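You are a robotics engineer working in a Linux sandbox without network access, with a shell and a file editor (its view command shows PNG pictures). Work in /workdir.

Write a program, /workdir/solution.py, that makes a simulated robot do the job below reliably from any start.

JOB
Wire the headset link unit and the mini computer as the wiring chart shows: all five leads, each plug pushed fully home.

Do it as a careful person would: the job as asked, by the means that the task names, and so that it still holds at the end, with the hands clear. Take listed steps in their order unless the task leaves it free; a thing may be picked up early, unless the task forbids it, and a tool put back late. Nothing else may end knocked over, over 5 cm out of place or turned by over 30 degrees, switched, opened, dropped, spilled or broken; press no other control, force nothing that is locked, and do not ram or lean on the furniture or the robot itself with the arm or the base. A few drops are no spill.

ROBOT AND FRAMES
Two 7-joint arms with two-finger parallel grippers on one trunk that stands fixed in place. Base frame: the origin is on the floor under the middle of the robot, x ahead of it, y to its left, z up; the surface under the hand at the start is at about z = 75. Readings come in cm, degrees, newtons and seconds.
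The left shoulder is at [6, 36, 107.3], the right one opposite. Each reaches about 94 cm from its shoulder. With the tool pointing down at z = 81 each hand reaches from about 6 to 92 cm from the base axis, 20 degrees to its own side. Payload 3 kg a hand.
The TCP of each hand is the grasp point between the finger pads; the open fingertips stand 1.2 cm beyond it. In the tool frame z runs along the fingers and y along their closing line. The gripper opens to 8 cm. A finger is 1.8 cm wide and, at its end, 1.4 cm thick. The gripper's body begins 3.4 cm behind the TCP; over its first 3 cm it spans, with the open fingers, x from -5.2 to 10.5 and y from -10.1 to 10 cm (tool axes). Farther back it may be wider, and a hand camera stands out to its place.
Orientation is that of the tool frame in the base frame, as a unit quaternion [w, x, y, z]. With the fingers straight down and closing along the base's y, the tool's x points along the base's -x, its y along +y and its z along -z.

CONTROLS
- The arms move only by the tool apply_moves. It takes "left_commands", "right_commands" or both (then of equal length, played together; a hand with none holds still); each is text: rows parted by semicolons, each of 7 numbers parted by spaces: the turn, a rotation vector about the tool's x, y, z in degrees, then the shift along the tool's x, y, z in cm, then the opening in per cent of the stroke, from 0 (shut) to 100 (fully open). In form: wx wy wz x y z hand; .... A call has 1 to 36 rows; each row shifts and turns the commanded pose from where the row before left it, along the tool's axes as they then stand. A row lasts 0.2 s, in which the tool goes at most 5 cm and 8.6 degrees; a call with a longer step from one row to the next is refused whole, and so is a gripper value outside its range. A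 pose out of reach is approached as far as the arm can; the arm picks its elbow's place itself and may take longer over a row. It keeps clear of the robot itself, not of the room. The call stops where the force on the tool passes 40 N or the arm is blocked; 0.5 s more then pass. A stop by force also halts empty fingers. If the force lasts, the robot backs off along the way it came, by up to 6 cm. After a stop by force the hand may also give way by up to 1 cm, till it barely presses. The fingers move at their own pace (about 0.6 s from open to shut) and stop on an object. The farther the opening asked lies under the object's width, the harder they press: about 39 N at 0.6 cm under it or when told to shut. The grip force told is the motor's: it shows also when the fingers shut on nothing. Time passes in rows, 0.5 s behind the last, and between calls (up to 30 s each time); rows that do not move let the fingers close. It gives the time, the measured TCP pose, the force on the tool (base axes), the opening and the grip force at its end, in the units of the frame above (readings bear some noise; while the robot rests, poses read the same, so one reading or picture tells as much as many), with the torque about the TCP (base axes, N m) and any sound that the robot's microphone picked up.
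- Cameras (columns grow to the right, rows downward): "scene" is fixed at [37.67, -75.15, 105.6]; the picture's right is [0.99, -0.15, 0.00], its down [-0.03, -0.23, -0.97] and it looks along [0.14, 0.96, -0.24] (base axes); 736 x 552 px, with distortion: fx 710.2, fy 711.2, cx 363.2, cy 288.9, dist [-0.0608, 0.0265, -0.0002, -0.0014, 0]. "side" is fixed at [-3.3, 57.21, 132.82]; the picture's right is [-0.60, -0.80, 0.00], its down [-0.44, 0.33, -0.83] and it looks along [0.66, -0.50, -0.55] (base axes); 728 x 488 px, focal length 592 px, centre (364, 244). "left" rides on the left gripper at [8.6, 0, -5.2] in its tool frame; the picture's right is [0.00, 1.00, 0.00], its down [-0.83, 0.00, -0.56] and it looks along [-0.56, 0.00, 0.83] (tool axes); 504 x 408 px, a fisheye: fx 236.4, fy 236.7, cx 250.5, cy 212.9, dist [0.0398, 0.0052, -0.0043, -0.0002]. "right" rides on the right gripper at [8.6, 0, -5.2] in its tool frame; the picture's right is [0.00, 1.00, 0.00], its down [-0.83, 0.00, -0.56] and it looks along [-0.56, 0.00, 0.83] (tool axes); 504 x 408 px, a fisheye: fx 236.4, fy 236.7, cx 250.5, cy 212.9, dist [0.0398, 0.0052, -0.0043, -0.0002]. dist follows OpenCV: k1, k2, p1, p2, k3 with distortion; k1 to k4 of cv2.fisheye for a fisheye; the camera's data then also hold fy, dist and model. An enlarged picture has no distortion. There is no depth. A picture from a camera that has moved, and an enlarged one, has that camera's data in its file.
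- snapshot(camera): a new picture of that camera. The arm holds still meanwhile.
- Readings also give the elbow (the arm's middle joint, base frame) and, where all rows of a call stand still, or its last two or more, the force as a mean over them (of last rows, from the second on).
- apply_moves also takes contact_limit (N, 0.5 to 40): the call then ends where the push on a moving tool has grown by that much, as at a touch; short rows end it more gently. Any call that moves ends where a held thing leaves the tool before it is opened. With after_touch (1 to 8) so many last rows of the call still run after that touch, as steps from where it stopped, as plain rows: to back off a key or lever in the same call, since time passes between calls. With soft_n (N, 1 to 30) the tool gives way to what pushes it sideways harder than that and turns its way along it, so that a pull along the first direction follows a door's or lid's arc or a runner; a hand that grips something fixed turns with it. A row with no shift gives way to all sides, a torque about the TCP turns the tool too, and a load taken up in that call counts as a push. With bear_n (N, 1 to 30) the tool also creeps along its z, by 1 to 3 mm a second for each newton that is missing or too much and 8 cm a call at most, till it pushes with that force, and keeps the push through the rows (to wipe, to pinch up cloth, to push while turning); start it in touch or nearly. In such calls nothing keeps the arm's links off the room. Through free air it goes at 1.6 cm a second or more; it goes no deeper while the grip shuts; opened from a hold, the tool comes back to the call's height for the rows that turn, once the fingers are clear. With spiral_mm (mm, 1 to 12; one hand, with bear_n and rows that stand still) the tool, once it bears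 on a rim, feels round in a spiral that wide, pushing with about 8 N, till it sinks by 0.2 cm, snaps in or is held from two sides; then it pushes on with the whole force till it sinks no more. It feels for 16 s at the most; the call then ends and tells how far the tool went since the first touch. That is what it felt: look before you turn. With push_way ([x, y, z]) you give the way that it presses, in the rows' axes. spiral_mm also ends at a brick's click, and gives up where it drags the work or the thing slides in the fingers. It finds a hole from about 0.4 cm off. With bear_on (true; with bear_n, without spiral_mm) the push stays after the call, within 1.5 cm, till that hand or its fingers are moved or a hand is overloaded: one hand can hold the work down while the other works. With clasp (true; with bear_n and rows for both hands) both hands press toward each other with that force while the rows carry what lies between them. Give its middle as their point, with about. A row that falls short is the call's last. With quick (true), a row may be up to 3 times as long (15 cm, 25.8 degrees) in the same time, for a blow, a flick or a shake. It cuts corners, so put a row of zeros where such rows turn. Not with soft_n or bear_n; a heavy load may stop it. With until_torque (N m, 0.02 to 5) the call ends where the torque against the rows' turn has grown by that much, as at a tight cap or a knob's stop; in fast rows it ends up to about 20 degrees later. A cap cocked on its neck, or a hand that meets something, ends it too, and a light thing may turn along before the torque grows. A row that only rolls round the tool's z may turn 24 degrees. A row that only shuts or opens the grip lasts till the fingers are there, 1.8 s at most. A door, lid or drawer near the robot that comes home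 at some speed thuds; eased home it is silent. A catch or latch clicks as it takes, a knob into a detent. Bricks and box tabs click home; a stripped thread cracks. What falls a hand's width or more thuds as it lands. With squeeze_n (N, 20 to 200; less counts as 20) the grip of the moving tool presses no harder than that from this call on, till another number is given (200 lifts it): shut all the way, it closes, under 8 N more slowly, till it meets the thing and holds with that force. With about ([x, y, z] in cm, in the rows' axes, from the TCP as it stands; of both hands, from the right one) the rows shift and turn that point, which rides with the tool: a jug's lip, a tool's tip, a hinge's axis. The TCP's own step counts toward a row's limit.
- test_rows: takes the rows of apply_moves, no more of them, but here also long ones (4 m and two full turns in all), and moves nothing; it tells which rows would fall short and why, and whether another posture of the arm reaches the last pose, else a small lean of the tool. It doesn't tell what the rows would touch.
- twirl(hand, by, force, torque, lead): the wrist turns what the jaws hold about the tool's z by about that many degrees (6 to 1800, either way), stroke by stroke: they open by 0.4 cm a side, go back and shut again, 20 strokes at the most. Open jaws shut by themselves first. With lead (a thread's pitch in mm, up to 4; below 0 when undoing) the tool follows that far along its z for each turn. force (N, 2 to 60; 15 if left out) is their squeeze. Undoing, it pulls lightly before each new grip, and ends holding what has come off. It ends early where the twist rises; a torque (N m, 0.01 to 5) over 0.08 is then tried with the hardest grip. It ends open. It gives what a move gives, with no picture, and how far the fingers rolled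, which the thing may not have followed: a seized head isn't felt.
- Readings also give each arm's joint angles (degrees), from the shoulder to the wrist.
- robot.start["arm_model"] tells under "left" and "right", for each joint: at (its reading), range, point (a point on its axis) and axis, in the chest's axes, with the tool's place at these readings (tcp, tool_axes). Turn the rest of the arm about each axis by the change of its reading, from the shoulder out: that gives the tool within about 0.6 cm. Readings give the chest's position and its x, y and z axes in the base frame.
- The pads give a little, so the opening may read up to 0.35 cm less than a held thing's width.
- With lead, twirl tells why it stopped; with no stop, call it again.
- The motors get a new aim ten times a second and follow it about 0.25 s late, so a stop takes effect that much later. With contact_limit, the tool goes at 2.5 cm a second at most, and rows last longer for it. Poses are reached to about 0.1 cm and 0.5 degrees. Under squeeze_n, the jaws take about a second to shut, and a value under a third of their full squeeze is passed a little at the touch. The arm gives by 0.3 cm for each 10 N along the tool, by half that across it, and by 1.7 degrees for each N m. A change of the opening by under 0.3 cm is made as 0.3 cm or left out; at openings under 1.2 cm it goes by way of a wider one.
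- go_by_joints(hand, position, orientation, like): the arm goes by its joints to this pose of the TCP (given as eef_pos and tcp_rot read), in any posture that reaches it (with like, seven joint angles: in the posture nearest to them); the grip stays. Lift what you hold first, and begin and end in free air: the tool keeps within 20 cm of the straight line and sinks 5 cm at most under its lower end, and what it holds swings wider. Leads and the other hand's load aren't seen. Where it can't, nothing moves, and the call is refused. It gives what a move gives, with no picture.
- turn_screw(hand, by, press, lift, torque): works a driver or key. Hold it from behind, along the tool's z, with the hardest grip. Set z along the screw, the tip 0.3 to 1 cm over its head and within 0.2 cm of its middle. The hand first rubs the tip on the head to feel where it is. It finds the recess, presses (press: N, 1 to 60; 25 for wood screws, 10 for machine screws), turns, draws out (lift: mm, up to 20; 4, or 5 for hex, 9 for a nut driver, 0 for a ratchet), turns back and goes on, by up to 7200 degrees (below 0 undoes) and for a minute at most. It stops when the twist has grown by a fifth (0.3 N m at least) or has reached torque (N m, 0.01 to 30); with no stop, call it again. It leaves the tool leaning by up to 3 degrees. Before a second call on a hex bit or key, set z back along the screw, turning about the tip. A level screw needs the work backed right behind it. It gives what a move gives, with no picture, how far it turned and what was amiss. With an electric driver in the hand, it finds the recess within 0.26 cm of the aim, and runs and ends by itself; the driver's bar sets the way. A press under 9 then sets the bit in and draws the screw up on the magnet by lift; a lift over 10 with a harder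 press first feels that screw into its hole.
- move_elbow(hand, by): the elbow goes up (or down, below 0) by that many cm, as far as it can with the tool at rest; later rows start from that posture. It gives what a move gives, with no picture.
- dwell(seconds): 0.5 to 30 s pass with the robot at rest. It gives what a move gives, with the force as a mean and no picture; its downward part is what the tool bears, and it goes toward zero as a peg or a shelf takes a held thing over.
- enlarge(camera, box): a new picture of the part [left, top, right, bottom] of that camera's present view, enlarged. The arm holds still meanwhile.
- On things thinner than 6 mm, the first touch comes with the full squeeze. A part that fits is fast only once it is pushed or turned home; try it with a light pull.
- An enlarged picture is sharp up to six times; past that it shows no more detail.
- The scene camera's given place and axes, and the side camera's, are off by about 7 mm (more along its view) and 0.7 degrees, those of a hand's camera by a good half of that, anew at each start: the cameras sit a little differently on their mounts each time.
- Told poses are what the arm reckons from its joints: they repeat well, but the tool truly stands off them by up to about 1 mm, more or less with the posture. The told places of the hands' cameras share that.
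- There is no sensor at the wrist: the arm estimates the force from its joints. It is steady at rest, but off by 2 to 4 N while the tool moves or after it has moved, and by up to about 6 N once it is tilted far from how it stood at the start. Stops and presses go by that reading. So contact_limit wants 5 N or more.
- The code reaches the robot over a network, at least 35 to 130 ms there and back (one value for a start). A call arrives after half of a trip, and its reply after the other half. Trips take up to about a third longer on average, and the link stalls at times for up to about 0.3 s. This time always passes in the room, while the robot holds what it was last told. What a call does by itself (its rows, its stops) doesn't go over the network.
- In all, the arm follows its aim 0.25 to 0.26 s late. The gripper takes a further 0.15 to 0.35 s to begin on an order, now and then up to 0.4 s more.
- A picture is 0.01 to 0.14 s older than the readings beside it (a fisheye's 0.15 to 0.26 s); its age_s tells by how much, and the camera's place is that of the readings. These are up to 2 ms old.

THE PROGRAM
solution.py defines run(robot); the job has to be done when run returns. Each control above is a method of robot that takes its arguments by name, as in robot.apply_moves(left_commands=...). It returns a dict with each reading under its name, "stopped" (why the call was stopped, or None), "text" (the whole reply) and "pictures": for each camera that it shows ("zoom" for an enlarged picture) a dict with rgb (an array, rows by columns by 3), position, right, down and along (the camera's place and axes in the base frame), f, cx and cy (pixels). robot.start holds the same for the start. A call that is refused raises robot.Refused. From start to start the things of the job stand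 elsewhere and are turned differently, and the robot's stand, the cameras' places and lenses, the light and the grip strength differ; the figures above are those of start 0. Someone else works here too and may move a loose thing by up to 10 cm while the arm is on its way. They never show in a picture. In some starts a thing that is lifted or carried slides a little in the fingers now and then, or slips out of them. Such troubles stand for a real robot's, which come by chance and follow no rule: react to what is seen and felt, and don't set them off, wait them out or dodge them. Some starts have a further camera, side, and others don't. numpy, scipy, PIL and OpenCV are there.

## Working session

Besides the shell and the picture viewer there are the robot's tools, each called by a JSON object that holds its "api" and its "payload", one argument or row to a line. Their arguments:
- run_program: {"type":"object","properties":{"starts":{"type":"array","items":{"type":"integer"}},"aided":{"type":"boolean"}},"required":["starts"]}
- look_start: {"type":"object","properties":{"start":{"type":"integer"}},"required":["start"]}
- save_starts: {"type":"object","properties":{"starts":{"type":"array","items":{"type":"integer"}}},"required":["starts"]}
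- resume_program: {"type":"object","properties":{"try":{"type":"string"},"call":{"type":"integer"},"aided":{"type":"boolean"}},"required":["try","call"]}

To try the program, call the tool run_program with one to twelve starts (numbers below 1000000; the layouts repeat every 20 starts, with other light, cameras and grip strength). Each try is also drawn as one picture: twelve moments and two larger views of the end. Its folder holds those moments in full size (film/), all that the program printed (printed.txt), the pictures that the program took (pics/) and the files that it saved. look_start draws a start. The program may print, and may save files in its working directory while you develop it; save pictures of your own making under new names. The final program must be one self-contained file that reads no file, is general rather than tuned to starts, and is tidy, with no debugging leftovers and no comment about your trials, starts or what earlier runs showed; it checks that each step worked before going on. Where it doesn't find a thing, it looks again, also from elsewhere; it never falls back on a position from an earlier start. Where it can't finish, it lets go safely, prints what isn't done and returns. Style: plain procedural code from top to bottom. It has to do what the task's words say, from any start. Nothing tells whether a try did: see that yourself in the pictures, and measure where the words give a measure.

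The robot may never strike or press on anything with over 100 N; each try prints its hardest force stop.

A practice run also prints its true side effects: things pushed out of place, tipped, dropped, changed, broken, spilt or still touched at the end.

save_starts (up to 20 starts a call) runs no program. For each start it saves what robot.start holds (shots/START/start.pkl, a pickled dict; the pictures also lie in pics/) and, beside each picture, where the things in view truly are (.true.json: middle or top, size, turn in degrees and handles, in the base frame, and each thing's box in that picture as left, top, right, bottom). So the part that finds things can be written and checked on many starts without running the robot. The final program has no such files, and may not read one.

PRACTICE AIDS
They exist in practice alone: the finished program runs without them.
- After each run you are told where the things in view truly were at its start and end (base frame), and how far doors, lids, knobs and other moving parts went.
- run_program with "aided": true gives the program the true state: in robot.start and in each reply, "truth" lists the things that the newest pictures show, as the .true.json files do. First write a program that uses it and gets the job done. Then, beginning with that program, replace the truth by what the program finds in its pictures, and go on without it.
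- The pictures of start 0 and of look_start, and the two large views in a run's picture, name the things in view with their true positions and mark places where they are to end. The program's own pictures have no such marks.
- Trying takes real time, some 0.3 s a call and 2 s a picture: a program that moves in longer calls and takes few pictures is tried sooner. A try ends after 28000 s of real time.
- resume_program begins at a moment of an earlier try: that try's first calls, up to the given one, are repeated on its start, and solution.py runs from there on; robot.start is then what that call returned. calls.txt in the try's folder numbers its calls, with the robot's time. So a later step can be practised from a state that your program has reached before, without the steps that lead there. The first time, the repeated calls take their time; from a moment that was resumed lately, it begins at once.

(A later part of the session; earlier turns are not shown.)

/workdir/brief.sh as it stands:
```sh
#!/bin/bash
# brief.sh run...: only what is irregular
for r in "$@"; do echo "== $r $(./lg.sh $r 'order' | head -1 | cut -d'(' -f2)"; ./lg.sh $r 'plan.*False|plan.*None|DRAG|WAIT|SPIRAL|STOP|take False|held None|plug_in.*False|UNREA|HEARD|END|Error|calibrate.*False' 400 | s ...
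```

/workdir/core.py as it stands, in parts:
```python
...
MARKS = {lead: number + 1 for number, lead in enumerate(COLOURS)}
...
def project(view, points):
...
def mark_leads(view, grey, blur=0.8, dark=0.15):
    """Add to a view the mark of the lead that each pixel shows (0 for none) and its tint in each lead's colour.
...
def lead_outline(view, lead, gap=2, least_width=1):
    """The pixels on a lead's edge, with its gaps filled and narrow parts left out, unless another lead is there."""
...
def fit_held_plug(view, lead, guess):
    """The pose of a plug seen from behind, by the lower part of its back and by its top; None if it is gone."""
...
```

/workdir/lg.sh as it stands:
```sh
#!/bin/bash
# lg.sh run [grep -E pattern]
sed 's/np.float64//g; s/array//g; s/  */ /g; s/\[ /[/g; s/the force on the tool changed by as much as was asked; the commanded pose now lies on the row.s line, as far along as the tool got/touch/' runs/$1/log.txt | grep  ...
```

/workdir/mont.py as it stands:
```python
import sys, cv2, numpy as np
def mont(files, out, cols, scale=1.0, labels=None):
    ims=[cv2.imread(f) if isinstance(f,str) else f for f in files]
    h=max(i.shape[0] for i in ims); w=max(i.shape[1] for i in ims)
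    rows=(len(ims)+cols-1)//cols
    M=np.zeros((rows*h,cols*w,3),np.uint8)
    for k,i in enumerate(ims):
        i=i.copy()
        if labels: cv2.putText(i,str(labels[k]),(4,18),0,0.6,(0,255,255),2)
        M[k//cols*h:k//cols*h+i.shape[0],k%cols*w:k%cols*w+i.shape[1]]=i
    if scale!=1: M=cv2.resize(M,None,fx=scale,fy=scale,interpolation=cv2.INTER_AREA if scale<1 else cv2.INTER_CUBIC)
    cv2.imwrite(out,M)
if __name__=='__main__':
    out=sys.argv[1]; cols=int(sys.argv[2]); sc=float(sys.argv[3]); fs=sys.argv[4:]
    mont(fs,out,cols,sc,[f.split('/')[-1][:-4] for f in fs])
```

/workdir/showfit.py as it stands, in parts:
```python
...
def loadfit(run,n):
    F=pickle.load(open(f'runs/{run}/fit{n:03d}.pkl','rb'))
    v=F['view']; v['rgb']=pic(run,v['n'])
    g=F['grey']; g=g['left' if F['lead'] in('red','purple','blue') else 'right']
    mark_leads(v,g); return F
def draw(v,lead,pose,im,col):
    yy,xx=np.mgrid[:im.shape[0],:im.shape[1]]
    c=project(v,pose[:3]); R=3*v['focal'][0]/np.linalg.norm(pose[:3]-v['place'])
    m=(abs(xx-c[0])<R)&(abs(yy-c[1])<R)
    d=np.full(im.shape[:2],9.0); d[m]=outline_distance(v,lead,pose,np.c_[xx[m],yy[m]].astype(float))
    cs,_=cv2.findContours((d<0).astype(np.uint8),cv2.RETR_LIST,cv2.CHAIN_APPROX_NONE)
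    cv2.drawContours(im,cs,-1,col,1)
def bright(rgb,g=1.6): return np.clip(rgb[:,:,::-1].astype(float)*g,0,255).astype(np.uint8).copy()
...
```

```bash
cd /workdir && W=170 ./brief.sh $(ls runs | grep ^022_start); for r in $(ls runs | grep ^022_start); do echo $r; ./lg.sh $r inspect 160; done | head -130
```

```text
== 022_start219 'purple', 'red', 'blue', 'yellow', 'green') 18
 264.0 #194 plan link DATA -8.6 4.2 1.6 32.3 29.  0.  3.4 1.07 False
 306.0 #224 plan link DATA -6.  5.4 1.6 9.8 18.  0.  3.4 -2.35 False
 306.0 #225 DRAG blue behind 5.5 score 1.5 -10.6 5.2 -8.8 -0.9 5.4 20.  from -5.2 5.5 9.8 to -6.6 12.8 29.8
 583.0 #403 STOP right 'right hand OOR: row 33 row 33: joint 6 7 at its end ; short by 0.6 cm and 0.0 degrees' -8.96 -31.35 21.5 -0.65 28.23 1.23 goal -9. -31.3 22. -0.57
 583.8 #404 STOP right 'right hand OOR: row 1 row 1: joint 6 7 at its end ; short by 3.0 cm and 0.0 degrees' -9.04 -31.38 22.01 -0.44 28.96 0.83 goal -8.96 -31.35 32. -0.
 626.4 #434 END real 703
  unreachable x1
== 022_start256 'red', 'purple', 'blue', 'yellow', 'green') 19
 72.7 #68 WAIT red {'red' 'purple'}
 81.7 #76 WAIT purple {'red' 'purple' 'purple' 'blue'}
 575.3 #429 END real 636
  unreachable x1
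== 022_start301 'purple', 'red', 'blue', 'yellow', 'green') 30
 254.5 #197 plan link DATA -9.1 3.9 1.6 43.2 29.  0.  3.3 0.34 False
 294.1 #225 plan link DATA -6.9 6.2 1.5 6.3 14.1 0.  3.4 -2.36 False
 294.1 #226 DRAG blue behind 10.5 score 1.6 -16. 4.2 27.2 -1.8 2.4 20.  from -6.3 6.3 6.3 to -9.3 11.9 26.3
 474.4 #347 STOP right 'right hand OOR: row 9 row 9: joint 6 at its end ; short by 0.4 cm and 0.0 degrees' -23.03 -17.6 4.4 0.45 28.38 -0.35 goal -22.91 -17.57 4.01 0.59 
 474.4 #347 take False -1.37 0.05 2.76 2.81 1.2 65 29 -36 165 -1 -32 36
 690.2 #491 END real 721
  unreachable x1
== 022_start304 'blue', 'purple', 'red', 'yellow', 'green') 19
 163.7 #126 plan computer VIDEO -12.9 13.5 1.6 -0.  18.  0.  2.6 -2.08 False
 210.4 #157 plan computer VIDEO -7.3 9.7 1.5 -22.5 12.  0.  3.3 -2.09 False
 210.4 #158 DRAG purple behind 11.5 score 2.7 -16.8 14.9 -38.7 -1.1 -2.8 0.  from -6.9 9.9 -22.5 to -8. 7.2 -22.5
 376.9 #265 STOP left 'left hand OOR: row 1 row 1: joint 5 6 at its end ; short by 2.8 cm and 1.0 degrees' -9. 22.08 22.63 0.22 18.06 -0.26 goal -9. 22.19 32. 0. 17.71 0.
 531.7 #377 plan computer SOUND -16.7 -13.7 1.6 70.  18.  0.  2.8 -1.83 False
 531.7 #378 DRAG green behind 4.5 score 2.5 -18.1 -17.7 72.7 -7.5 2.7 -20.  from -16.5 -13.4 70.  to -22.6 -11.4 50. 
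 648.2 #447 END real 701
  unreachable x6
== 022_start305 'blue', 'purple', 'red', 'yellow', 'green') 30
 155.2 #128 plan computer VIDEO -6.8 12.8 1.6 20.8 18.  0.  3.7 -2.36 False
 194.3 #157 plan computer VIDEO -5.4 12.1 1.6 16.7 18.  0.  3.7 -2.31 False
 194.3 #158 DRAG purple behind 14.5 score 1.6 -18.6 11.6 -19.9 -2.9 0.7 -20.  from -4.6 12.3 16.7 to -8.2 8.2 -3.3
 565.1 #419 END real 644
  unreachable x1
== 022_start307 'red', 'purple', 'blue', 'yellow', 'green') 30
 170.3 #131 WAIT purple {'purple' 'blue'}
 266.0 #199 plan link VIDEO None
 266.0 #199 plan computer VIDEO None
 266.0 #200 DRAG purple behind 4.5 score 4.0 -20.1 9.4 -7.6 0.6 5.5 20.  from -15.7 8.8 -5.9 to -15.3 15.8 14.1
 340.9 #245 plan computer VIDEO -14.8 4.7 1.3 -61.7 0.  0.  3.7 -1.51 False
 340.9 #246 DRAG purple behind 7.5 score 1.8 -18.1 10.8 -62.  -1.6 -2.6 45.  from -14.6 4.3 -61.7 to -12.6 6.1 -16.7
 374.7 #263 plan computer VIDEO -13.3 5.  1.6 -54.  18.  0.  3.1 0.91 False
 374.7 #264 DRAG purple behind 9.5 score 2.4 -18.4 12. -62.2 -2.2 -5. 45.  from -12.9 4.4 -54.  to -11.3 5.5 -9. 
 410.7 #281 plan computer VIDEO -14.  5.1 1.4 -57.5 6.  0.  3.8 -0.42 False
 536.5 #362 STOP right  2: spiral -2.72 -7.25 4.95 -0.44 18.76 0.04 goal -3.19 -7.15 5.04 -0.09 18.88 0.36 F -4.8 -0.58 -0.8  -104 -54 130 114 71 26 -19
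 536.5 #362 SPIRAL "right joints allow a turn about the tool's z of: 140.0 -230.0" 'the right tool went since the first touch: 0.75 -0.11 -0.08' ' 2: spiral' 0.47 -0.1 -0
 567.4 #384 plan computer SOUND None
 567.4 #384 plan speaker IN None
 567.4 #385 DRAG green behind 3.5 score 4.2 -13.2 -23.8 4.6 -1.3 -2.7 0.  from -9.8 -23.6 4.7 to -11.1 -26.3 4.7
 719.4 #484 END real 768
== 022_start308 'purple', 'red', 'blue', 'yellow', 'green') 34
 244.9 #192 plan link DATA -5.5 6.6 1.6 12.3 18.  0.  3.4 -2.34 False
 283.7 #222 plan link DATA -5.6 6.7 1.6 5.8 18.  0.  3.4 -2.35 False
 283.7 #223 DRAG blue behind 12.5 score 1.6 -16.7 4.9 22.4 -3.2 4.5 0.  from -4.7 6.8 5.8 to -7.9 11.3 5.8
 634.8 #473 END real 680
== 022_start310 'purple', 'red', 'blue', 'yellow', 'green') 20
 248.4 #190 WAIT blue {'blue' 'yellow'}
 351.4 #265 plan link DATA -13.  4.5 1.6 -15.3 18.  0.  3.0 -1.21 False
 390.9 #294 plan link DATA -7.8 7.6 1.6 18.  18.  0.  3.4 -2.35 False
 390.9 #295 DRAG blue behind 10.5 score 2.1 -16.5 4.2 37.  2.9 0.9 20.  from -7. 7.9 18.  to -6. 11.8 38. 
 585.8 #429 END real 644
== 022_start313 'red', 'purple', 'blue', 'yellow', 'green') 18
 179.1 #133 WAIT purple {'purple' 'blue'}
 278.0 #203 plan link VIDEO -17.  9.1 1.6 6.3 18.  0.  3.7 -2.39 False
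 278.0 #204 plan computer VIDEO -16.5 3.1 1.6 2.4 18.  0.  3.7 -2.37 False
 278.0 #205 DRAG purple behind 4.5 score 3.9 -20. 2.9 5.  -8. -0.3 0.  from -15.7 3.1 2.4 to -23.7 2.8 2.4
 316.7 #222 plan link VIDEO -16.9 9.1 1.6 5.6 18.  0.  3.7 -2.36 False
 627.4 #436 END real 689
== 022_start319 'purple', 'red', 'blue', 'yellow', 'green') 19
 251.0 #197 plan link DATA -8.7 4.1 1.6 32.7 18.  0.  3.4 1.07 False
 288.9 #225 plan link DATA -6.2 5.3 1.6 9.2 18.  0.  3.4 -2.33 False
 288.9 #226 DRAG blue behind 5.5 score 1.2 -10.7 5. -7.4 -1.3 7.9 -20.  from -5.4 5.5 9.2 to -6.8 11.5 -10.8
 528.7 #388 plug_in speaker IN False
 569.0 #411 plug_in speaker IN False
 610.7 #436 plug_in speaker IN False
 673.1 #475 STOP right 'right hand OOR: row 1 row 1: joint 6 7 at its end ; short by 3.5 cm and 1.0 degrees' -9.1 -31.32 21.89 -0.6 28.96 0.99 goal -9. -31.35 32. -0.4 28
 713.5 #505 END real 820
  unreachable x1
022_start219
 600.3 #414 inspect supply OUT [-0.05 1.07]
 602.2 #416 inspect link POWER [-0.07 1.5 ]
 604.1 #418 inspect link VIDEO [-0.08 0.07]
 606.2 #420 inspect computer VIDEO [-0.05 -0.73]
 608.0 #422 inspect link DATA [-0.05 -0.08]
 610.1 #424 inspect computer HEADSET [-0.01 -0.16]
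 617.2 #427 inspect computer NETWORK [0.08 0.09]
 619.3 #429 inspect switch DESK [0.08 0.11]
 621.2 #431 inspect computer SOUND [0.04 0.35]
 623.6 #433 inspect speaker IN [0.04 0.23]
022_start256
 551.1 #409 inspect supply OUT [-0.05 0.18]
 552.8 #411 inspect link POWER [-0.05 -0.69]
 554.5 #413 inspect link VIDEO [-0.03 0.14]
 556.4 #415 inspect computer VIDEO [-0.02 -0.16]
 558.1 #417 inspect link DATA [0.01 -0.02]
 560.0 #419 inspect computer HEADSET [0.01 -0.07]
 566.9 #422 inspect computer NETWORK [-0.02 0.03]
 568.8 #424 inspect switch DESK [0.02 -0.22]
 570.5 #426 inspect computer SOUND [-0.04 0.25]
 572.8 #428 inspect speaker IN [0. 0.68]
022_start301
 594.9 #421 inspect supply OUT [0.07 0.47]
 596.7 #423 inspect link POWER [0.03 0.11]
 598.5 #425 inspect link VIDEO [-0.02 0.05]
 600.5 #427 inspect computer VIDEO [-0. -0.11]
 602.4 #429 inspect link DATA [0.18 0.04]
 604.4 #431 inspect computer HEADSET [0.12 -0.05]
 611.7 #434 inspect computer NETWORK [0.01 0.05]
 613.7 #436 inspect switch DESK [0.04 -0.03]
 615.7 #438 inspect computer SOUND [-0.05 0.15]
 618.1 #440 inspect speaker IN [0.02 -0.23]
 664.9 #471 inspect supply OUT [0.01 0.49]
 666.7 #473 inspect link POWER [0.04 -0.07]
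 668.5 #475 inspect link VIDEO [-0.04 0.05]
 670.5 #477 inspect computer VIDEO [-0.03 -0.11]
 672.4 #479 inspect link DATA [0.12 -0.08]
 674.4 #481 inspect computer HEADSET [0.12 0.06]
 681.3 #484 inspect computer NETWORK [0.05 -0.09]
 683.4 #486 inspect switch DESK [0.01 0.02]
 685.2 #488 inspect computer SOUND [-0. 0.07]
 687.6 #490 inspect speaker IN [0. -0.24]
022_start304
 621.9 #427 inspect supply OUT [0. 0.12]
 623.8 #429 inspect link POWER [-0.03 0.41]
 625.7 #431 inspect link VIDEO [-0.05 0.14]
 627.8 #433 inspect computer VIDEO [-0.11 -0.16]
 629.8 #435 inspect link DATA [0.02 0.02]
 631.9 #437 inspect computer HEADSET [-0.09 -0.19]
 639.0 #440 inspect computer NETWORK [0.1 0.19]
 641.1 #442 inspect switch DESK [0.03 -0.51]
 643.1 #444 inspect computer SOUND [-0.04 -0.08]
 645.5 #446 inspect speaker IN [-0.01 -0.37]
022_start305
 541.1 #399 inspect supply OUT [0.07 0.34]
 542.8 #401 inspect link POWER [0.08 0.18]
 544.5 #403 inspect link VIDEO [-0.04 0.17]
 546.4 #405 inspect computer VIDEO [-0.08 -0.08]
 548.1 #407 inspect link DATA [0.13 0.18]
 550.0 #409 inspect computer HEADSET [0.07 -0.16]
 556.7 #412 inspect computer NETWORK [0.02 0.08]
 558.6 #414 inspect switch DESK [-0.02 -0.09]
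 560.3 #416 inspect computer SOUND [-0.02 -0.18]
 562.6 #418 inspect speaker IN [-0.04 -0.22]
022_start307
 693.3 #464 inspect supply OUT [-0.12 -0.12]
 695.2 #466 inspect link POWER [-0.07 -0.32]
 697.1 #468 inspect link VIDEO [-0.08 0.13]
 699.2 #470 inspect computer VIDEO [-0.06 -0.06]
 701.1 #472 inspect link DATA [-0.09 -0.07]
 703.2 #474 inspect computer HEADSET [-0.03 0.03]
 710.1 #477 inspect computer NETWORK [0.03 0.15]
 712.2 #479 inspect switch DESK [0.1 0.07]
 714.2 #481 inspect computer SOUND [0.06 0.2 ]
 716.7 #483 inspect speaker IN [0.05 0.07]
022_start308
 542.0 #403 inspect supply OUT [0.11 -0.1 ]
 543.7 #405 inspect link POWER [0.11 -0.16]
 545.6 #407 inspect link VIDEO [0.01 -0.21]
 547.6 #409 inspect computer VIDEO [0.03 -0.34]
 549.5 #411 inspect link DATA [0.2 -0.22]
 551.5 #413 inspect computer HEADSET [0.14 -0.32]
 558.6 #416 inspect computer NETWORK [0.06 0.02]
 560.6 #418 inspect switch DESK [0.07 0.01]
 562.4 #420 inspect computer SOUND [-0.02 0.29]
 564.7 #422 inspect speaker IN [0.01 0.12]
 610.1 #453 inspect supply OUT [0.06 -0.01]
 611.8 #455 inspect link POWER [0.07 -0.34]
 613.6 #457 inspect link VIDEO [-0.02 -0.27]
 615.6 #459 inspect computer VIDEO [-0.01 -0.22]
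 617.4 #461 inspect link DATA [0.12 -0.19]
 619.3 #463 inspect computer HEADSET [-0. -0.2]
 626.1 #466 inspect computer NETWORK [0.05 -0.07]
 628.0 #468 inspect switch DESK [0.07 -0.11]
 629.8 #470 inspect computer SOUND [0. 0.06]
 632.3 #472 inspect speaker IN [0.03 0.14]
022_start310
 561.5 #409 inspect supply OUT [-0.06 0.12]
 563.2 #411 inspect link POWER [-0.07 0.36]
 565.0 #413 inspect link VIDEO [-0.06 0.05]
 566.9 #415 inspect computer VIDEO [-0.05 -0.14]
 568.6 #417 inspect link DATA [-0.05 -0.09]
 570.5 #419 inspect computer HEADSET [-0.05 -0.29]
 577.2 #422 inspect computer NETWORK [0.1 0.23]
 579.2 #424 inspect switch DESK [0.07 0.12]
 580.9 #426 inspect computer SOUND [0. 0.26]
 583.2 #428 inspect speaker IN [0. 0.23]
022_start313
 601.8 #416 inspect supply OUT [0.03 -0.04]
 603.6 #418 inspect link POWER [-0.01 0.43]
 605.5 #420 inspect link VIDEO [-0.05 0.2 ]
 607.5 #422 inspect computer VIDEO [-0.07 -0.08]
 609.4 #424 inspect link DATA [-0.02 0.07]
 611.5 #426 inspect computer HEADSET [-0.04 0.13]
 618.4 #429 inspect computer NETWORK [-0.02 0.03]
 620.5 #431 inspect switch DESK [0. 0.08]
 622.4 #433 inspect computer SOUND [-0.03 0.26]
 624.8 #435 inspect speaker IN [-0.07 0.06]
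022_start319
 689.4 #485 inspect supply OUT [0.05 0.14]
 691.1 #487 inspect link POWER [0.04 1.36]
 692.8 #489 inspect link VIDEO [0.02 0.05]
 694.7 #491 inspect computer VIDEO [0.03 -0.46]
 696.4 #493 inspect link DATA [0.06 0.01]
 698.3 #495 inspect computer HEADSET [0.06 0.03]
 705.1 #498 inspect computer NETWORK [0.06 0.17]
 707.0 #500 inspect switch DESK [0.04 -0.36]
 708.7 #502 inspect computer SOUND [0.04 0.63]
 711.0 #504 inspect speaker IN [-0.03 0.55]
```

```bash
cd /workdir && cat dev2.py; cat t_chart.py; ls start0/pics
```

```text
# ======== development logging
import pickle, time, traceback, os
np.set_printoptions(suppress=True, linewidth=220, precision=2)
_LIMIT = 1400
_J = {}
def _log(*a):
    j = _J.get("job")
    t = j["reply"].get("time_s", 0) if j else 0
    line = "%6.1f #%d " % (t, _J.get("n", 0)) + " ".join(str(x) for x in a)
    open("log.txt", "a").write(line + "\n")
def _wrap(name, after, before=None):
    f = globals()[name]
    def g(*a, **k):
        if a and isinstance(a[0], dict) and "robot" in a[0]: _J["job"] = a[0]
        if before: before(*a, **k)
        r = f(*a, **k)
        after(r, *a, **k)
        return r
    globals()[name] = g
class _Counting:
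    def __init__(s, r): s.r = r; s.start = r.start; s.Refused = r.Refused
    def __getattr__(s, n):
        f = getattr(s.r, n)
        def g(**k):
            _J["n"] = _J.get("n", 0) + 1
            if _J["n"] > _LIMIT: raise RuntimeError("call limit")
            return f(**k)
        return g
def _strip(v): return {k: x for k, x in v.items() if k not in ("picture", "rgb", "marks", "tints", "shade")} | {"n": v.get("n")}
def _a_look(r, job, hand, pts): r["n"] = _J["n"]; _J.setdefault("views", []).append(r); _J["views"] = _J["views"][-3:]
_wrap("look", _a_look)
def _q(job, hand): return " ".join("%.0f" % a for a in job["reply"][hand + "_joint angles"])
def _a_rows(r, job, hand, poses, **o):
    rep = job["reply"]
    if not r: _log("STOP", hand, rep["stopped"] or [l for l in rep["text"].split("\n") if "out of reach" in l], read_pose(job, hand), "goal", poses[-1], "F", read_force(job, hand), _q(job, hand))
    if "heard" in rep["text"] and ("snap" not in rep["text"] or job["opening"][hand] > 0 or read_pose(job, hand)[0] < -3.5): _log("HEARD", [l for l in rep["text"].split("\n") if "heard" in l])
    if "spiral_mm" in o: _log("  SPIRAL", [l for l in rep["text"].split("\n") if not l.startswith(("left_", "right_", "chest", "time"))], read_pose(job, hand) - poses[-1], read_force(job, hand))
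_wrap("send_rows", _a_rows)
def _a_push(r, job, hand, d, idle): _J.setdefault("trace", []).append("%.2f:%.0f%s" % (r[1], r[0], "*" if "snap" in job["reply"]["text"] else ""))
_wrap("push_ahead", _a_push)
def _a_ease(r, job, hand, *a, **k): _log("  push", " ".join(_J.pop("trace", [])), "F", read_force(job, hand).round(0), _q(job, hand))
_wrap("push_home", _a_ease)
def _a_survey(r, job, hand, *a):
    _log("survey", hand, np.array(a), " ".join("%s%d+%d" % (k[0], len(r["sitting"][k]), len(r["loose"][k])) for k in WIRING if plugs_of(r, k)))
    pickle.dump({"scene": {**r, "cables": r["cables"].astype(np.float32), "marks": r["marks"].astype(np.uint8)}, "views": [_strip(v) for v in _J["views"]], "grey": job["grey"][hand], "args": a}, open("survey%03d.pkl" % _J["n"], "wb"))
_wrap("survey", _a_survey)
_wrap("calibrate", lambda r, job, hand: _log("calibrate", hand, r, job["frame"][hand][0], job["mount"][hand]))
_wrap("set_posture", lambda r, job, hand: _log("posture", hand, _q(job, hand)))
_wrap("note_progress", lambda r, job, scene, lead: _log(" state", lead, "in", np.array([p[0] + 1.5 for p in scene["sitting"][lead].values()]), *[p.round(1) for p in scene["loose"][lead]], "todo", [s for _, s in r]))
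_wrap("choose_grasp", lambda r, job, hand, scene, lead, seen, socket: _log(" plan", socket, r and (r["pose"].round(1), round(r["opening"], 1), round(r["score"], 2), bool(r["clean"]))))
_wrap("in_reach", lambda r, job, hand, poses: r or _log("  UNREACHABLE", poses[:2][-1].round(0)))
def _a_drag(r, job, hand, scene, lead):
    if r is None: scene["loose"][lead] and _log(" DRAG None"); return
    plug = min(scene["loose"][lead], key=lambda p: abs(np.linalg.norm(p[:2] - r["pose"][:2]) - r["behind"]))
    _log(" DRAG", lead, "behind", r["behind"], "score %.1f" % r["score"], r["start"][[0, 1, 3]].round(1), (r["goal"] - r["start"])[[0, 1, 3]].round(1), "from", plug[[0, 1, 3]].round(1), "to", carried_along(plug, r["start"], r["goal"])[[0, 1, 3]].round(1))
_wrap("choose_drag", _a_drag)
def _a_insp(r, job, hand, lead, socket):
    _log(" inspect", socket, r and np.array(r)); _dump_fit(_J["views"][-1], lead, socket, r)
_wrap("inspect_plug", _a_insp)
_wrap("wire_lead", lambda r, job, lead: r or _log(" WAIT", lead, job["in the way"]))
_wrap("take", lambda r, job, hand, pose, w: _log("  take", r, read_pose(job, hand)[:3] - pose[:3], job["reply"][hand + "_grip_width"], w, _q(job, hand)))
def _dump_fit(view, lead, guess, r):
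    pickle.dump({"view": _strip(view), "lead": lead, "guess": guess, "fit": r, "grey": _J["job"]["grey"]}, open("fit%03d.pkl" % _J["n"], "wb"))
def _a_fit(r, views, lead, guess, spread, outlines=None):
    if len(views) == 1 and outlines is None and spread[0] == 0.3:
        _log("  near", r[0] - guess, "support %.2f" % r[1]); _dump_fit(views[0], lead, guess, r)
_wrap("fit_plug", _a_fit)
def _a_held(r, view, lead, guess): _log("  held", None if r is None else r - guess); _dump_fit(view, lead, guess, (guess if r is None else r, 0))
_wrap("fit_held_plug", _a_held)
_wrap("sight_plug_and_socket", lambda r, job, hand, lead, socket, held: _log("  socket", socket, (r[1] - socket_place(socket))[1:], "width", job["reply"][hand + "_grip_width"]))
_wrap("plug_in", lambda r, job, hand, lead, socket, held: _log(" plug_in", socket, r))
_wrap("best_order", lambda r, job, leads: len(leads) > 1 and _log("order", r, "%.0f" % sum(hindrance(job, a, b) for a, b in itertools.combinations(r, 2))))
_run = run
def run(robot):
    t0 = time.time()
    try:
        _run(_Counting(robot))
    except Exception:
        _log(traceback.format_exc()); print(traceback.format_exc()[-600:])
    _log("END real", round(time.time() - t0))
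import json, numpy as np, cv2, glob, os, pickle
import core
tiles=[]
for s in range(20):
    st=pickle.load(open(f'shots/{s}/start.pkl','rb'))
    t=[t for f in glob.glob(f'shots/{s}/pics/*.true.json') for t in json.load(open(f))['things'] if 'chart' in t['name']]
    if t: c=np.array(t[0]['centre'])
    else: print(s,'no chart'); c=np.array([86,10,92.8])
    v=core.make_view(st['pictures']['left'],(np.zeros(3),np.eye(3)),np.zeros(6))
    v2=core.make_view(st['pictures']['right'],(np.zeros(3),np.eye(3)),np.zeros(6))
    g=core.plane_grid(c+[0,24,16],-core.LEFT,-core.UP,48,32,0.14)
    a=core.sample(v['rgb'],core.project(v,g)); b=core.sample(v2['rgb'],core.project(v2,g))
    im=a if (a.sum(2)>0).mean()>=(b.sum(2)>0).mean() else b
    im=im.copy(); cv2.putText(im,str(s),(3,15),0,0.5,(255,255,0),1)
    tiles.append(im)
m=np.vstack([np.hstack(tiles[k:k+4]) for k in range(0,20,4)])
cv2.imwrite('v/a.png',m[...,::-1]); print(m.shape)
000_left.json
000_left.png
000_right.json
000_right.png
000_scene.json
000_scene.png
000_side.json
000_side.png
```

```bash
cd /workdir && ./lg.sh 022_start319 . 220 | awk '$1>470 && $1<690'; echo; ./lg.sh 022_start301 . 220 | awk '$1>450 && $1<530'
```

```text
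 474.4 #350 near [0.13 0.09 -0. -0.28 -0.07 0.05] support 0.96
 480.6 #354 take True [0.11 0.01 -0.01] 1.1 1.2 -31 35 25 133 -91 2 50
 484.4 #356 held [-0.14 -0.02 0.11 0.03 -1.31 -0.26]
 484.4 #356 socket computer SOUND [0.03 0.02] width 1.1
 494.8 #368 push 0.63:2 0.11:4 0.28:3 0.11:6 0.12:13 0.12:18 0.34:15* 0.09:21 -0.00:29 F [-14. 0. 2.] -13 39 29 117 -69 21 71
 494.8 #368 plug_in computer SOUND True
 508.2 #373 posture right -49 -42 55 140 36 71 -16
 513.9 #379 survey right [-38.31 -2.6 0. ] y2+0 g1+1
 513.9 #379 state green in [-0.12] [-8.3 -28.5 0.7 -43.1 -0.6 1.9] todo ['speaker IN']
 513.9 #380 plan speaker IN (([-9.4, -27.6, 1.6, -30.1, 29. , 0. ]), (3.3), (0.54), True)
 518.0 #382 near [0.2 0.03 -0. 2.1 -0.36 0.18] support 0.96
 524.4 #386 take True [0.03 0.02 -0.01] 1.1 1.2 -138 -38 156 141 33 -16 22
 528.7 #388 held [0.17 0.02 -0.15 0.12 8.76 -0.55]
 528.7 #388 socket speaker IN [0.03 -0. ] width 1.1
 528.7 #388 plug_in speaker IN False
 548.5 #396 posture right -49 -42 55 140 35 71 -16
 554.1 #402 survey right [-37.48 -2.65 0. ] y2+0 g1+1
 554.1 #402 state green in [-0.09] [-8.2 -28.4 0.6 -43.6 -0.9 1.2] todo ['speaker IN']
 554.1 #403 plan speaker IN (([-9.3, -27.5, 1.6, -30.6, 29. , 0. ]), (3.3), (0.57), True)
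 558.2 #405 near [0.18 0.06 -0. 3.08 -0.25 0.17] support 0.96
 564.6 #409 take True [-0.01 0.02 -0.01] 1.1 1.2 -137 -39 156 140 36 -16 20
 569.0 #411 held [0.06 0. -0.11 0.04 8.47 -0.31]
 569.0 #411 socket speaker IN [0.04 0.02] width 1.1
 569.0 #411 plug_in speaker IN False
 588.5 #419 posture right -49 -42 55 141 36 71 -16
 594.2 #425 survey right [-37.41 -2.63 0. ] y2+0 g1+1
 594.2 #425 state green in [-0.07] [-8.1 -28.4 0.5 -42.3 1.1 0.6] todo ['speaker IN']
 594.2 #426 plan speaker IN (([-9.2, -27.5, 1.6, -29.3, 29. , 0. ]), (3.3), (0.59), True)
 598.3 #428 near [0.11 0.08 -0. 1.54 -0.33 0.21] support 0.96
 604.9 #432 take True [-0.07 -0.02 -0.03] 1.1 1.2 -137 -38 153 142 24 -16 29
 608.2 #434 held [0.18 0.04 -0.08 0.07 7.27 -0.44]
 608.2 #434 socket speaker IN [0.06 0.02] width 1.1
 610.7 #436 held [0.12 -0.03 -0.18 0.02 6.4 0.81]
 610.7 #436 socket speaker IN [0.04 0.01] width 1.1
 610.7 #436 plug_in speaker IN False
 631.8 #444 posture right -49 -42 55 140 36 71 -16
 637.6 #450 survey right [-37.36 -2.63 0. ] y2+0 g1+1
 637.6 #450 state green in [-0.06] [-7.8 -28.4 0.5 -41.8 1.7 0.3] todo ['speaker IN']
 637.6 #451 plan speaker IN (([-9. , -27.5, 1.6, -28.8, 29. , 0. ]), (3.3), (0.57), True)
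 641.6 #453 near [0.1 0.08 -0. 3.45 -0.28 0.2 ] support 0.88
 647.8 #457 take True [0.02 0.01 0.01] 1.1 1.2 -138 -38 154 141 25 -16 27
 651.1 #459 held [0.21 0.02 0.02 0.04 0.33 -0.67]
 651.1 #459 socket speaker IN [0.03 0.01] width 1.1
 661.6 #471 push 0.68:2 0.26:2 0.09:4 0.25:5 0.13:9 0.15:12 0.23:12 0.22:16* 0.01:22 F [-13. 2. 2.] -156 -39 144 125 -68 -24 73
 661.6 #471 plug_in speaker IN True
 673.1 #475 STOP right ['right hand out of reach, approached as far as the arm can: row 1 (row 1: joint 6, 7 at its end (1 is at the shoulder); short by 3.5 cm and 1.0 degrees)'] [-9.1 -31.32 21.89 -0.6 28.96 0.99] goal 
 678.1 #476 posture right -49 -42 55 141 36 71 -16
 683.7 #482 survey right [-40.3 -2.63 0. ] y2+0 g2+0
 683.7 #482 state green in [-0.08 0.16] todo []
 689.4 #485 inspect supply OUT [0.05 0.14]

 460.2 #337 survey right [-27.55 1.8 0. ] b1+0 y2+0 g0+2
 460.2 #337 state yellow in [0.09 -0. ] todo []
 467.2 #343 survey right [-26.64 -2.92 0. ] y2+0 g0+2
 467.2 #343 state green in [] [-20.5 -11.9 0.6 -0.2 -4.8 6.3] [-20.3 -17.7 0.6 0.6 -5.8 -5.2] todo ['speaker IN', 'computer SOUND']
 467.2 #344 plan speaker IN (([-21.8, -17.7, 1.6, 0.6, 29. , 0. ]), (2.8), (0.95), True)
 471.7 #346 near [0.11 0.07 -0. 1.38 -0.26 0.14] support 0.96
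 474.4 #347 STOP right ['right hand out of reach, approached as far as the arm can: row 9 (row 9: joint 6 at its end (1 is at the shoulder); short by 0.4 cm and 0.0 degrees)'] [-23.03 -17.6 4.4 0.45 28.38 -0.35] goal [-2
 474.4 #347 take False [-1.37 0.05 2.76] 2.81 1.2 65 29 -36 165 -1 -32 36
 495.3 #352 posture right -49 -42 55 140 36 71 -16
 501.0 #358 survey right [-26.7 -2.91 0. ] y2+0 g0+2
 501.0 #358 state green in [] [-20.5 -11.9 0.6 -0.7 -5.5 6.3] [-20.3 -17.6 0.7 1.1 -3.9 -4.7] todo ['speaker IN', 'computer SOUND']
 501.0 #359 plan speaker IN (([-21.8, -17.8, 1.6, 14.1, 29. , 0. ]), (3.3), (0.61), True)
 505.5 #361 near [0.13 0.03 -0. -0.12 -0.43 0.21] support 0.71
 512.0 #365 take True [-0.03 -0.03 -0. ] 1.09 1.2 -78 -53 121 148 139 32 -88
 516.2 #367 held [0.27 -0.06 -0.01 0.06 0.56 0.58]
 516.2 #367 socket speaker IN [-0. -0.] width 1.09
 528.2 #380 push 0.74:0 0.18:1 0.16:4 0.12:8 0.25:7 0.12:13 0.08:18 0.28:18 0.16:21* 0.01:28 F [-13. -3. -1.] -112 -59 119 126 112 34 -71
 528.2 #380 plug_in speaker IN True
```

```bash
cd /workdir && cat t_hv.py; ls runs/022_start319 | head -80
```

```text
from showfit import *
# t_hv.py run:n ...  in-hand pictures with the guess (yellow) and a new fit (green)
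ims=[]
for a in sys.argv[1:]:
    run,n=a.split(':'); F=loadfit(run,int(n)); v=F['view']; g=F['grey']['left' if F['lead'] in('red','purple','blue') else 'right']
    mark_leads(v,g,1.5,0.04); r=fit_held_plug(v,F['lead'],F['guess'])
    im=bright(v['rgb'],2.0); im0=im.copy()
    draw(v,F['lead'],F['guess'],im,(0,255,255))
    if r is not None: draw(v,F['lead'],r,im,(0,255,0)); print(a,r-F['guess'])
    ims+=[im0[::-1,::-1].copy(),im[::-1,::-1].copy()]
mont(ims,'v/a.png',4,1.0)
calls.txt
film
film.png
fit071.pkl
fit077.pkl
fit100.pkl
fit106.pkl
fit133.pkl
fit139.pkl
fit162.pkl
fit168.pkl
fit200.pkl
fit206.pkl
fit244.pkl
fit250.pkl
fit281.pkl
fit287.pkl
fit313.pkl
fit319.pkl
fit350.pkl
fit356.pkl
fit382.pkl
fit388.pkl
fit405.pkl
fit411.pkl
fit428.pkl
fit434.pkl
fit436.pkl
fit453.pkl
fit459.pkl
fit485.pkl
fit487.pkl
fit489.pkl
fit491.pkl
fit493.pkl
fit495.pkl
fit498.pkl
fit500.pkl
fit502.pkl
fit504.pkl
log.txt
pics
printed.txt
solution.py
survey032.pkl
survey061.pkl
survey068.pkl
survey097.pkl
survey124.pkl
survey130.pkl
survey159.pkl
survey190.pkl
survey196.pkl
survey224.pkl
survey241.pkl
survey269.pkl
survey278.pkl
survey310.pkl
survey341.pkl
survey347.pkl
survey379.pkl
survey402.pkl
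survey425.pkl
survey450.pkl
survey482.pkl
```

```bash
cd /workdir && python3 t_hv.py 022_start319:388 022_start319:411 022_start319:434 022_start319:436 022_start319:459 022_start319:356
```

```text
022_start319:388 [ 0.17  0.02 -0.15  0.12  8.76 -0.55]
022_start319:411 [ 0.06  0.   -0.11  0.04  8.47 -0.31]
022_start319:434 [ 0.18  0.04 -0.08  0.07  7.27 -0.44]
022_start319:436 [ 0.12 -0.03 -0.18  0.02  6.4   0.81]
022_start319:459 [ 0.21  0.02  0.02  0.04  0.33 -0.67]
022_start319:356 [-0.14 -0.02  0.11  0.03 -1.31 -0.26]
```

View /workdir/v/a.png

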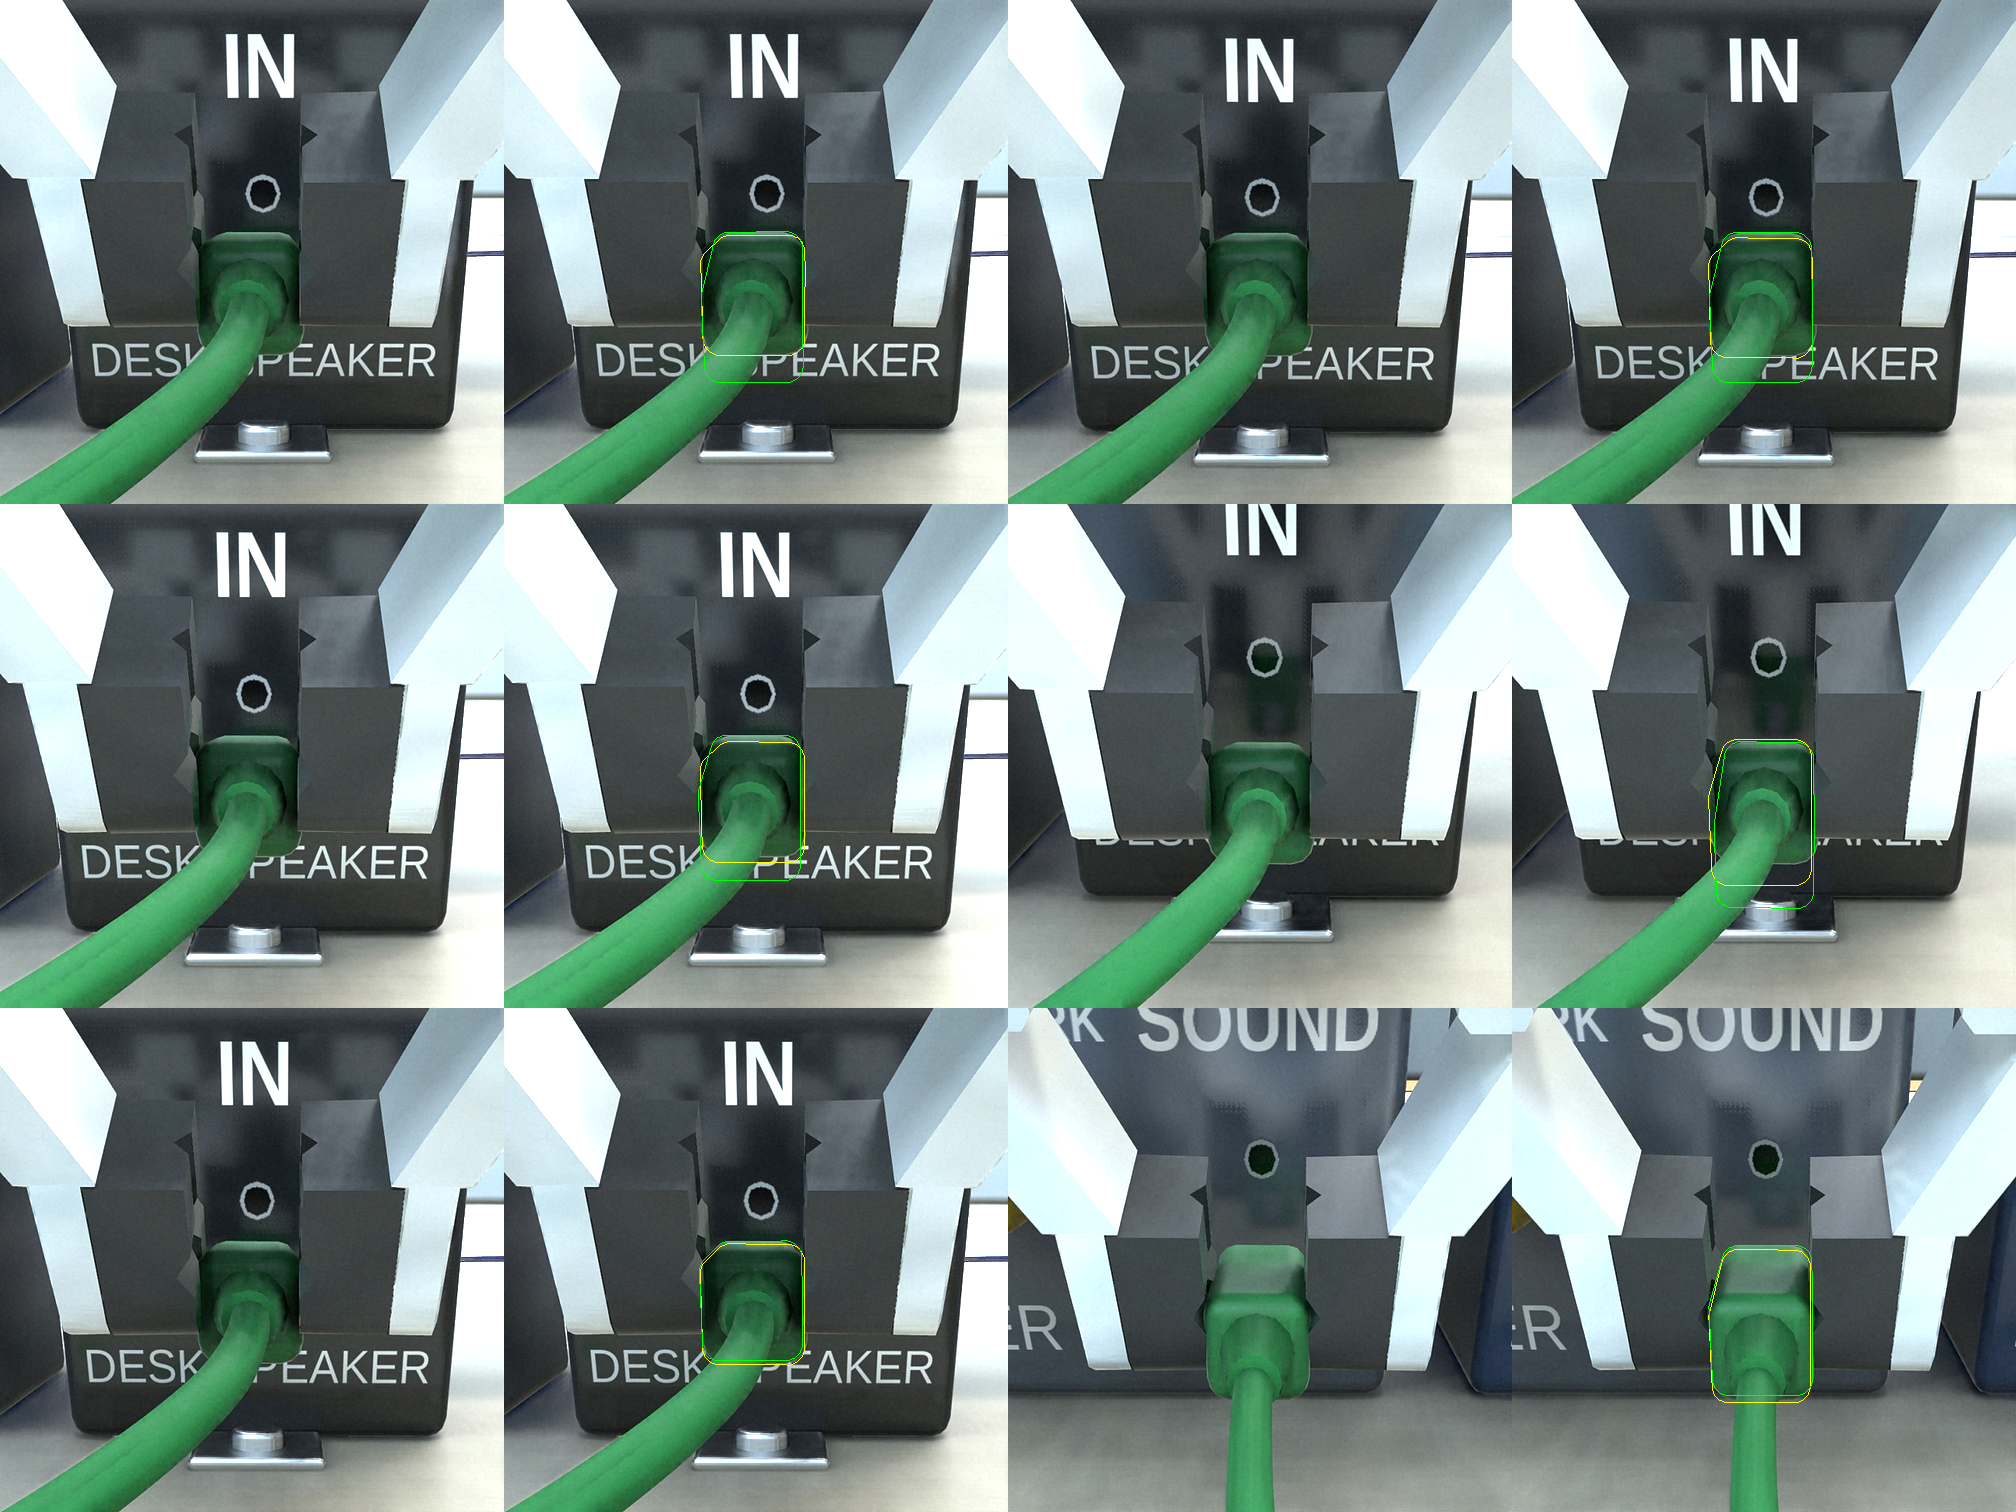

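```bash
cd /workdir && cat showfit.py && cat > t_hm.py <<'E'
from showfit import *
ims=[]
for a in sys.argv[1:]:
    run,n=a.split(':'); F=loadfit(run,int(n)); v=F['view']; lead=F['lead']; g=F['grey']['left' if lead in('red','purple','blue') else 'right']
    mark_leads(v,g,1.5,0.04); guess=F['guess']; r=fit_held_plug(v,lead,guess)
    scale = v["focal"][0] / (np.linalg.norm(guess[:3] - v["place"]) - 1.5)
    im=bright(v['rgb'],2.0); m=np.zeros_like(im); m[v['marks']==MARKS[lead]]=(90,90,90)
    px=lead_outline(v,lead,0.2*scale,0.9*scale).astype(int); m[px[:,1],px[:,0]]=(255,255,255)
    if r is not None: draw(v,lead,r,m,(0,255,0)); draw(v,lead,r,im,(0,255,0))
    print(a,scale,None if r is None else r-guess)
    c=project(v,guess[:3]).astype(int); sl=np.s_[max(c[1]-150,0):c[1]+120,max(c[0]-135,0):c[0]+135]
    ims+=[cv2.resize(x[sl][::-1,::-1].copy(),(300,300)) for x in (im,m)]
mont(ims,'v/a.png',6,1.0)
E
python3 t_hm.py 022_start319:388 022_start319:411 022_start319:434 022_start319:436 022_start319:459 022_start319:356
```

```text
import sys,pickle,glob,cv2,numpy as np
from core import *
from mont import mont
np.set_printoptions(suppress=True,linewidth=200,precision=2)
def pic(run,n):
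    calls=[int(l.split()[0]) for l in open(f'runs/{run}/calls.txt') if 'enlarge' in l]
    files=sorted(glob.glob(f'runs/{run}/pics/*_zoom.png'),key=lambda f:int(f.split('/')[-1].split('_')[0]))
    return cv2.imread(files[calls.index(n)])[:,:,::-1].copy()
def loadfit(run,n):
    F=pickle.load(open(f'runs/{run}/fit{n:03d}.pkl','rb'))
    v=F['view']; v['rgb']=pic(run,v['n'])
    g=F['grey']; g=g['left' if F['lead'] in('red','purple','blue') else 'right']
    mark_leads(v,g); return F
def draw(v,lead,pose,im,col):
    yy,xx=np.mgrid[:im.shape[0],:im.shape[1]]
    c=project(v,pose[:3]); R=3*v['focal'][0]/np.linalg.norm(pose[:3]-v['place'])
    m=(abs(xx-c[0])<R)&(abs(yy-c[1])<R)
    d=np.full(im.shape[:2],9.0); d[m]=outline_distance(v,lead,pose,np.c_[xx[m],yy[m]].astype(float))
    cs,_=cv2.findContours((d<0).astype(np.uint8),cv2.RETR_LIST,cv2.CHAIN_APPROX_NONE)
    cv2.drawContours(im,cs,-1,col,1)
def bright(rgb,g=1.6): return np.clip(rgb[:,:,::-1].astype(float)*g,0,255).astype(np.uint8).copy()
if __name__=='__main__':
    run=sys.argv[1]; ims=[]
    for n in map(int,sys.argv[2:]):
        F=loadfit(run,n); v=F['view']; im=bright(v['rgb'])
        draw(v,F['lead'],F['guess'],im,(0,255,255)); draw(v,F['lead'],F['fit'][0],im,(0,255,0))
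        ims.append(im[::-1,::-1].copy())
    mont(ims,'v/a.png',3,1.0,sys.argv[2:])
022_start319:388 85.68603070684613 [ 0.17  0.02 -0.15  0.12  8.76 -0.55]
022_start319:411 85.5755188388986 [ 0.06  0.   -0.11  0.04  8.47 -0.31]
022_start319:434 86.07038650814543 [ 0.18  0.04 -0.08  0.07  7.27 -0.44]
022_start319:436 84.65612698981565 [ 0.12 -0.03 -0.18  0.02  6.4   0.81]
022_start319:459 85.72760968839023 [ 0.21  0.02  0.02  0.04  0.33 -0.67]
022_start319:356 83.47200163773248 [-0.14 -0.02  0.11  0.03 -1.31 -0.26]
```

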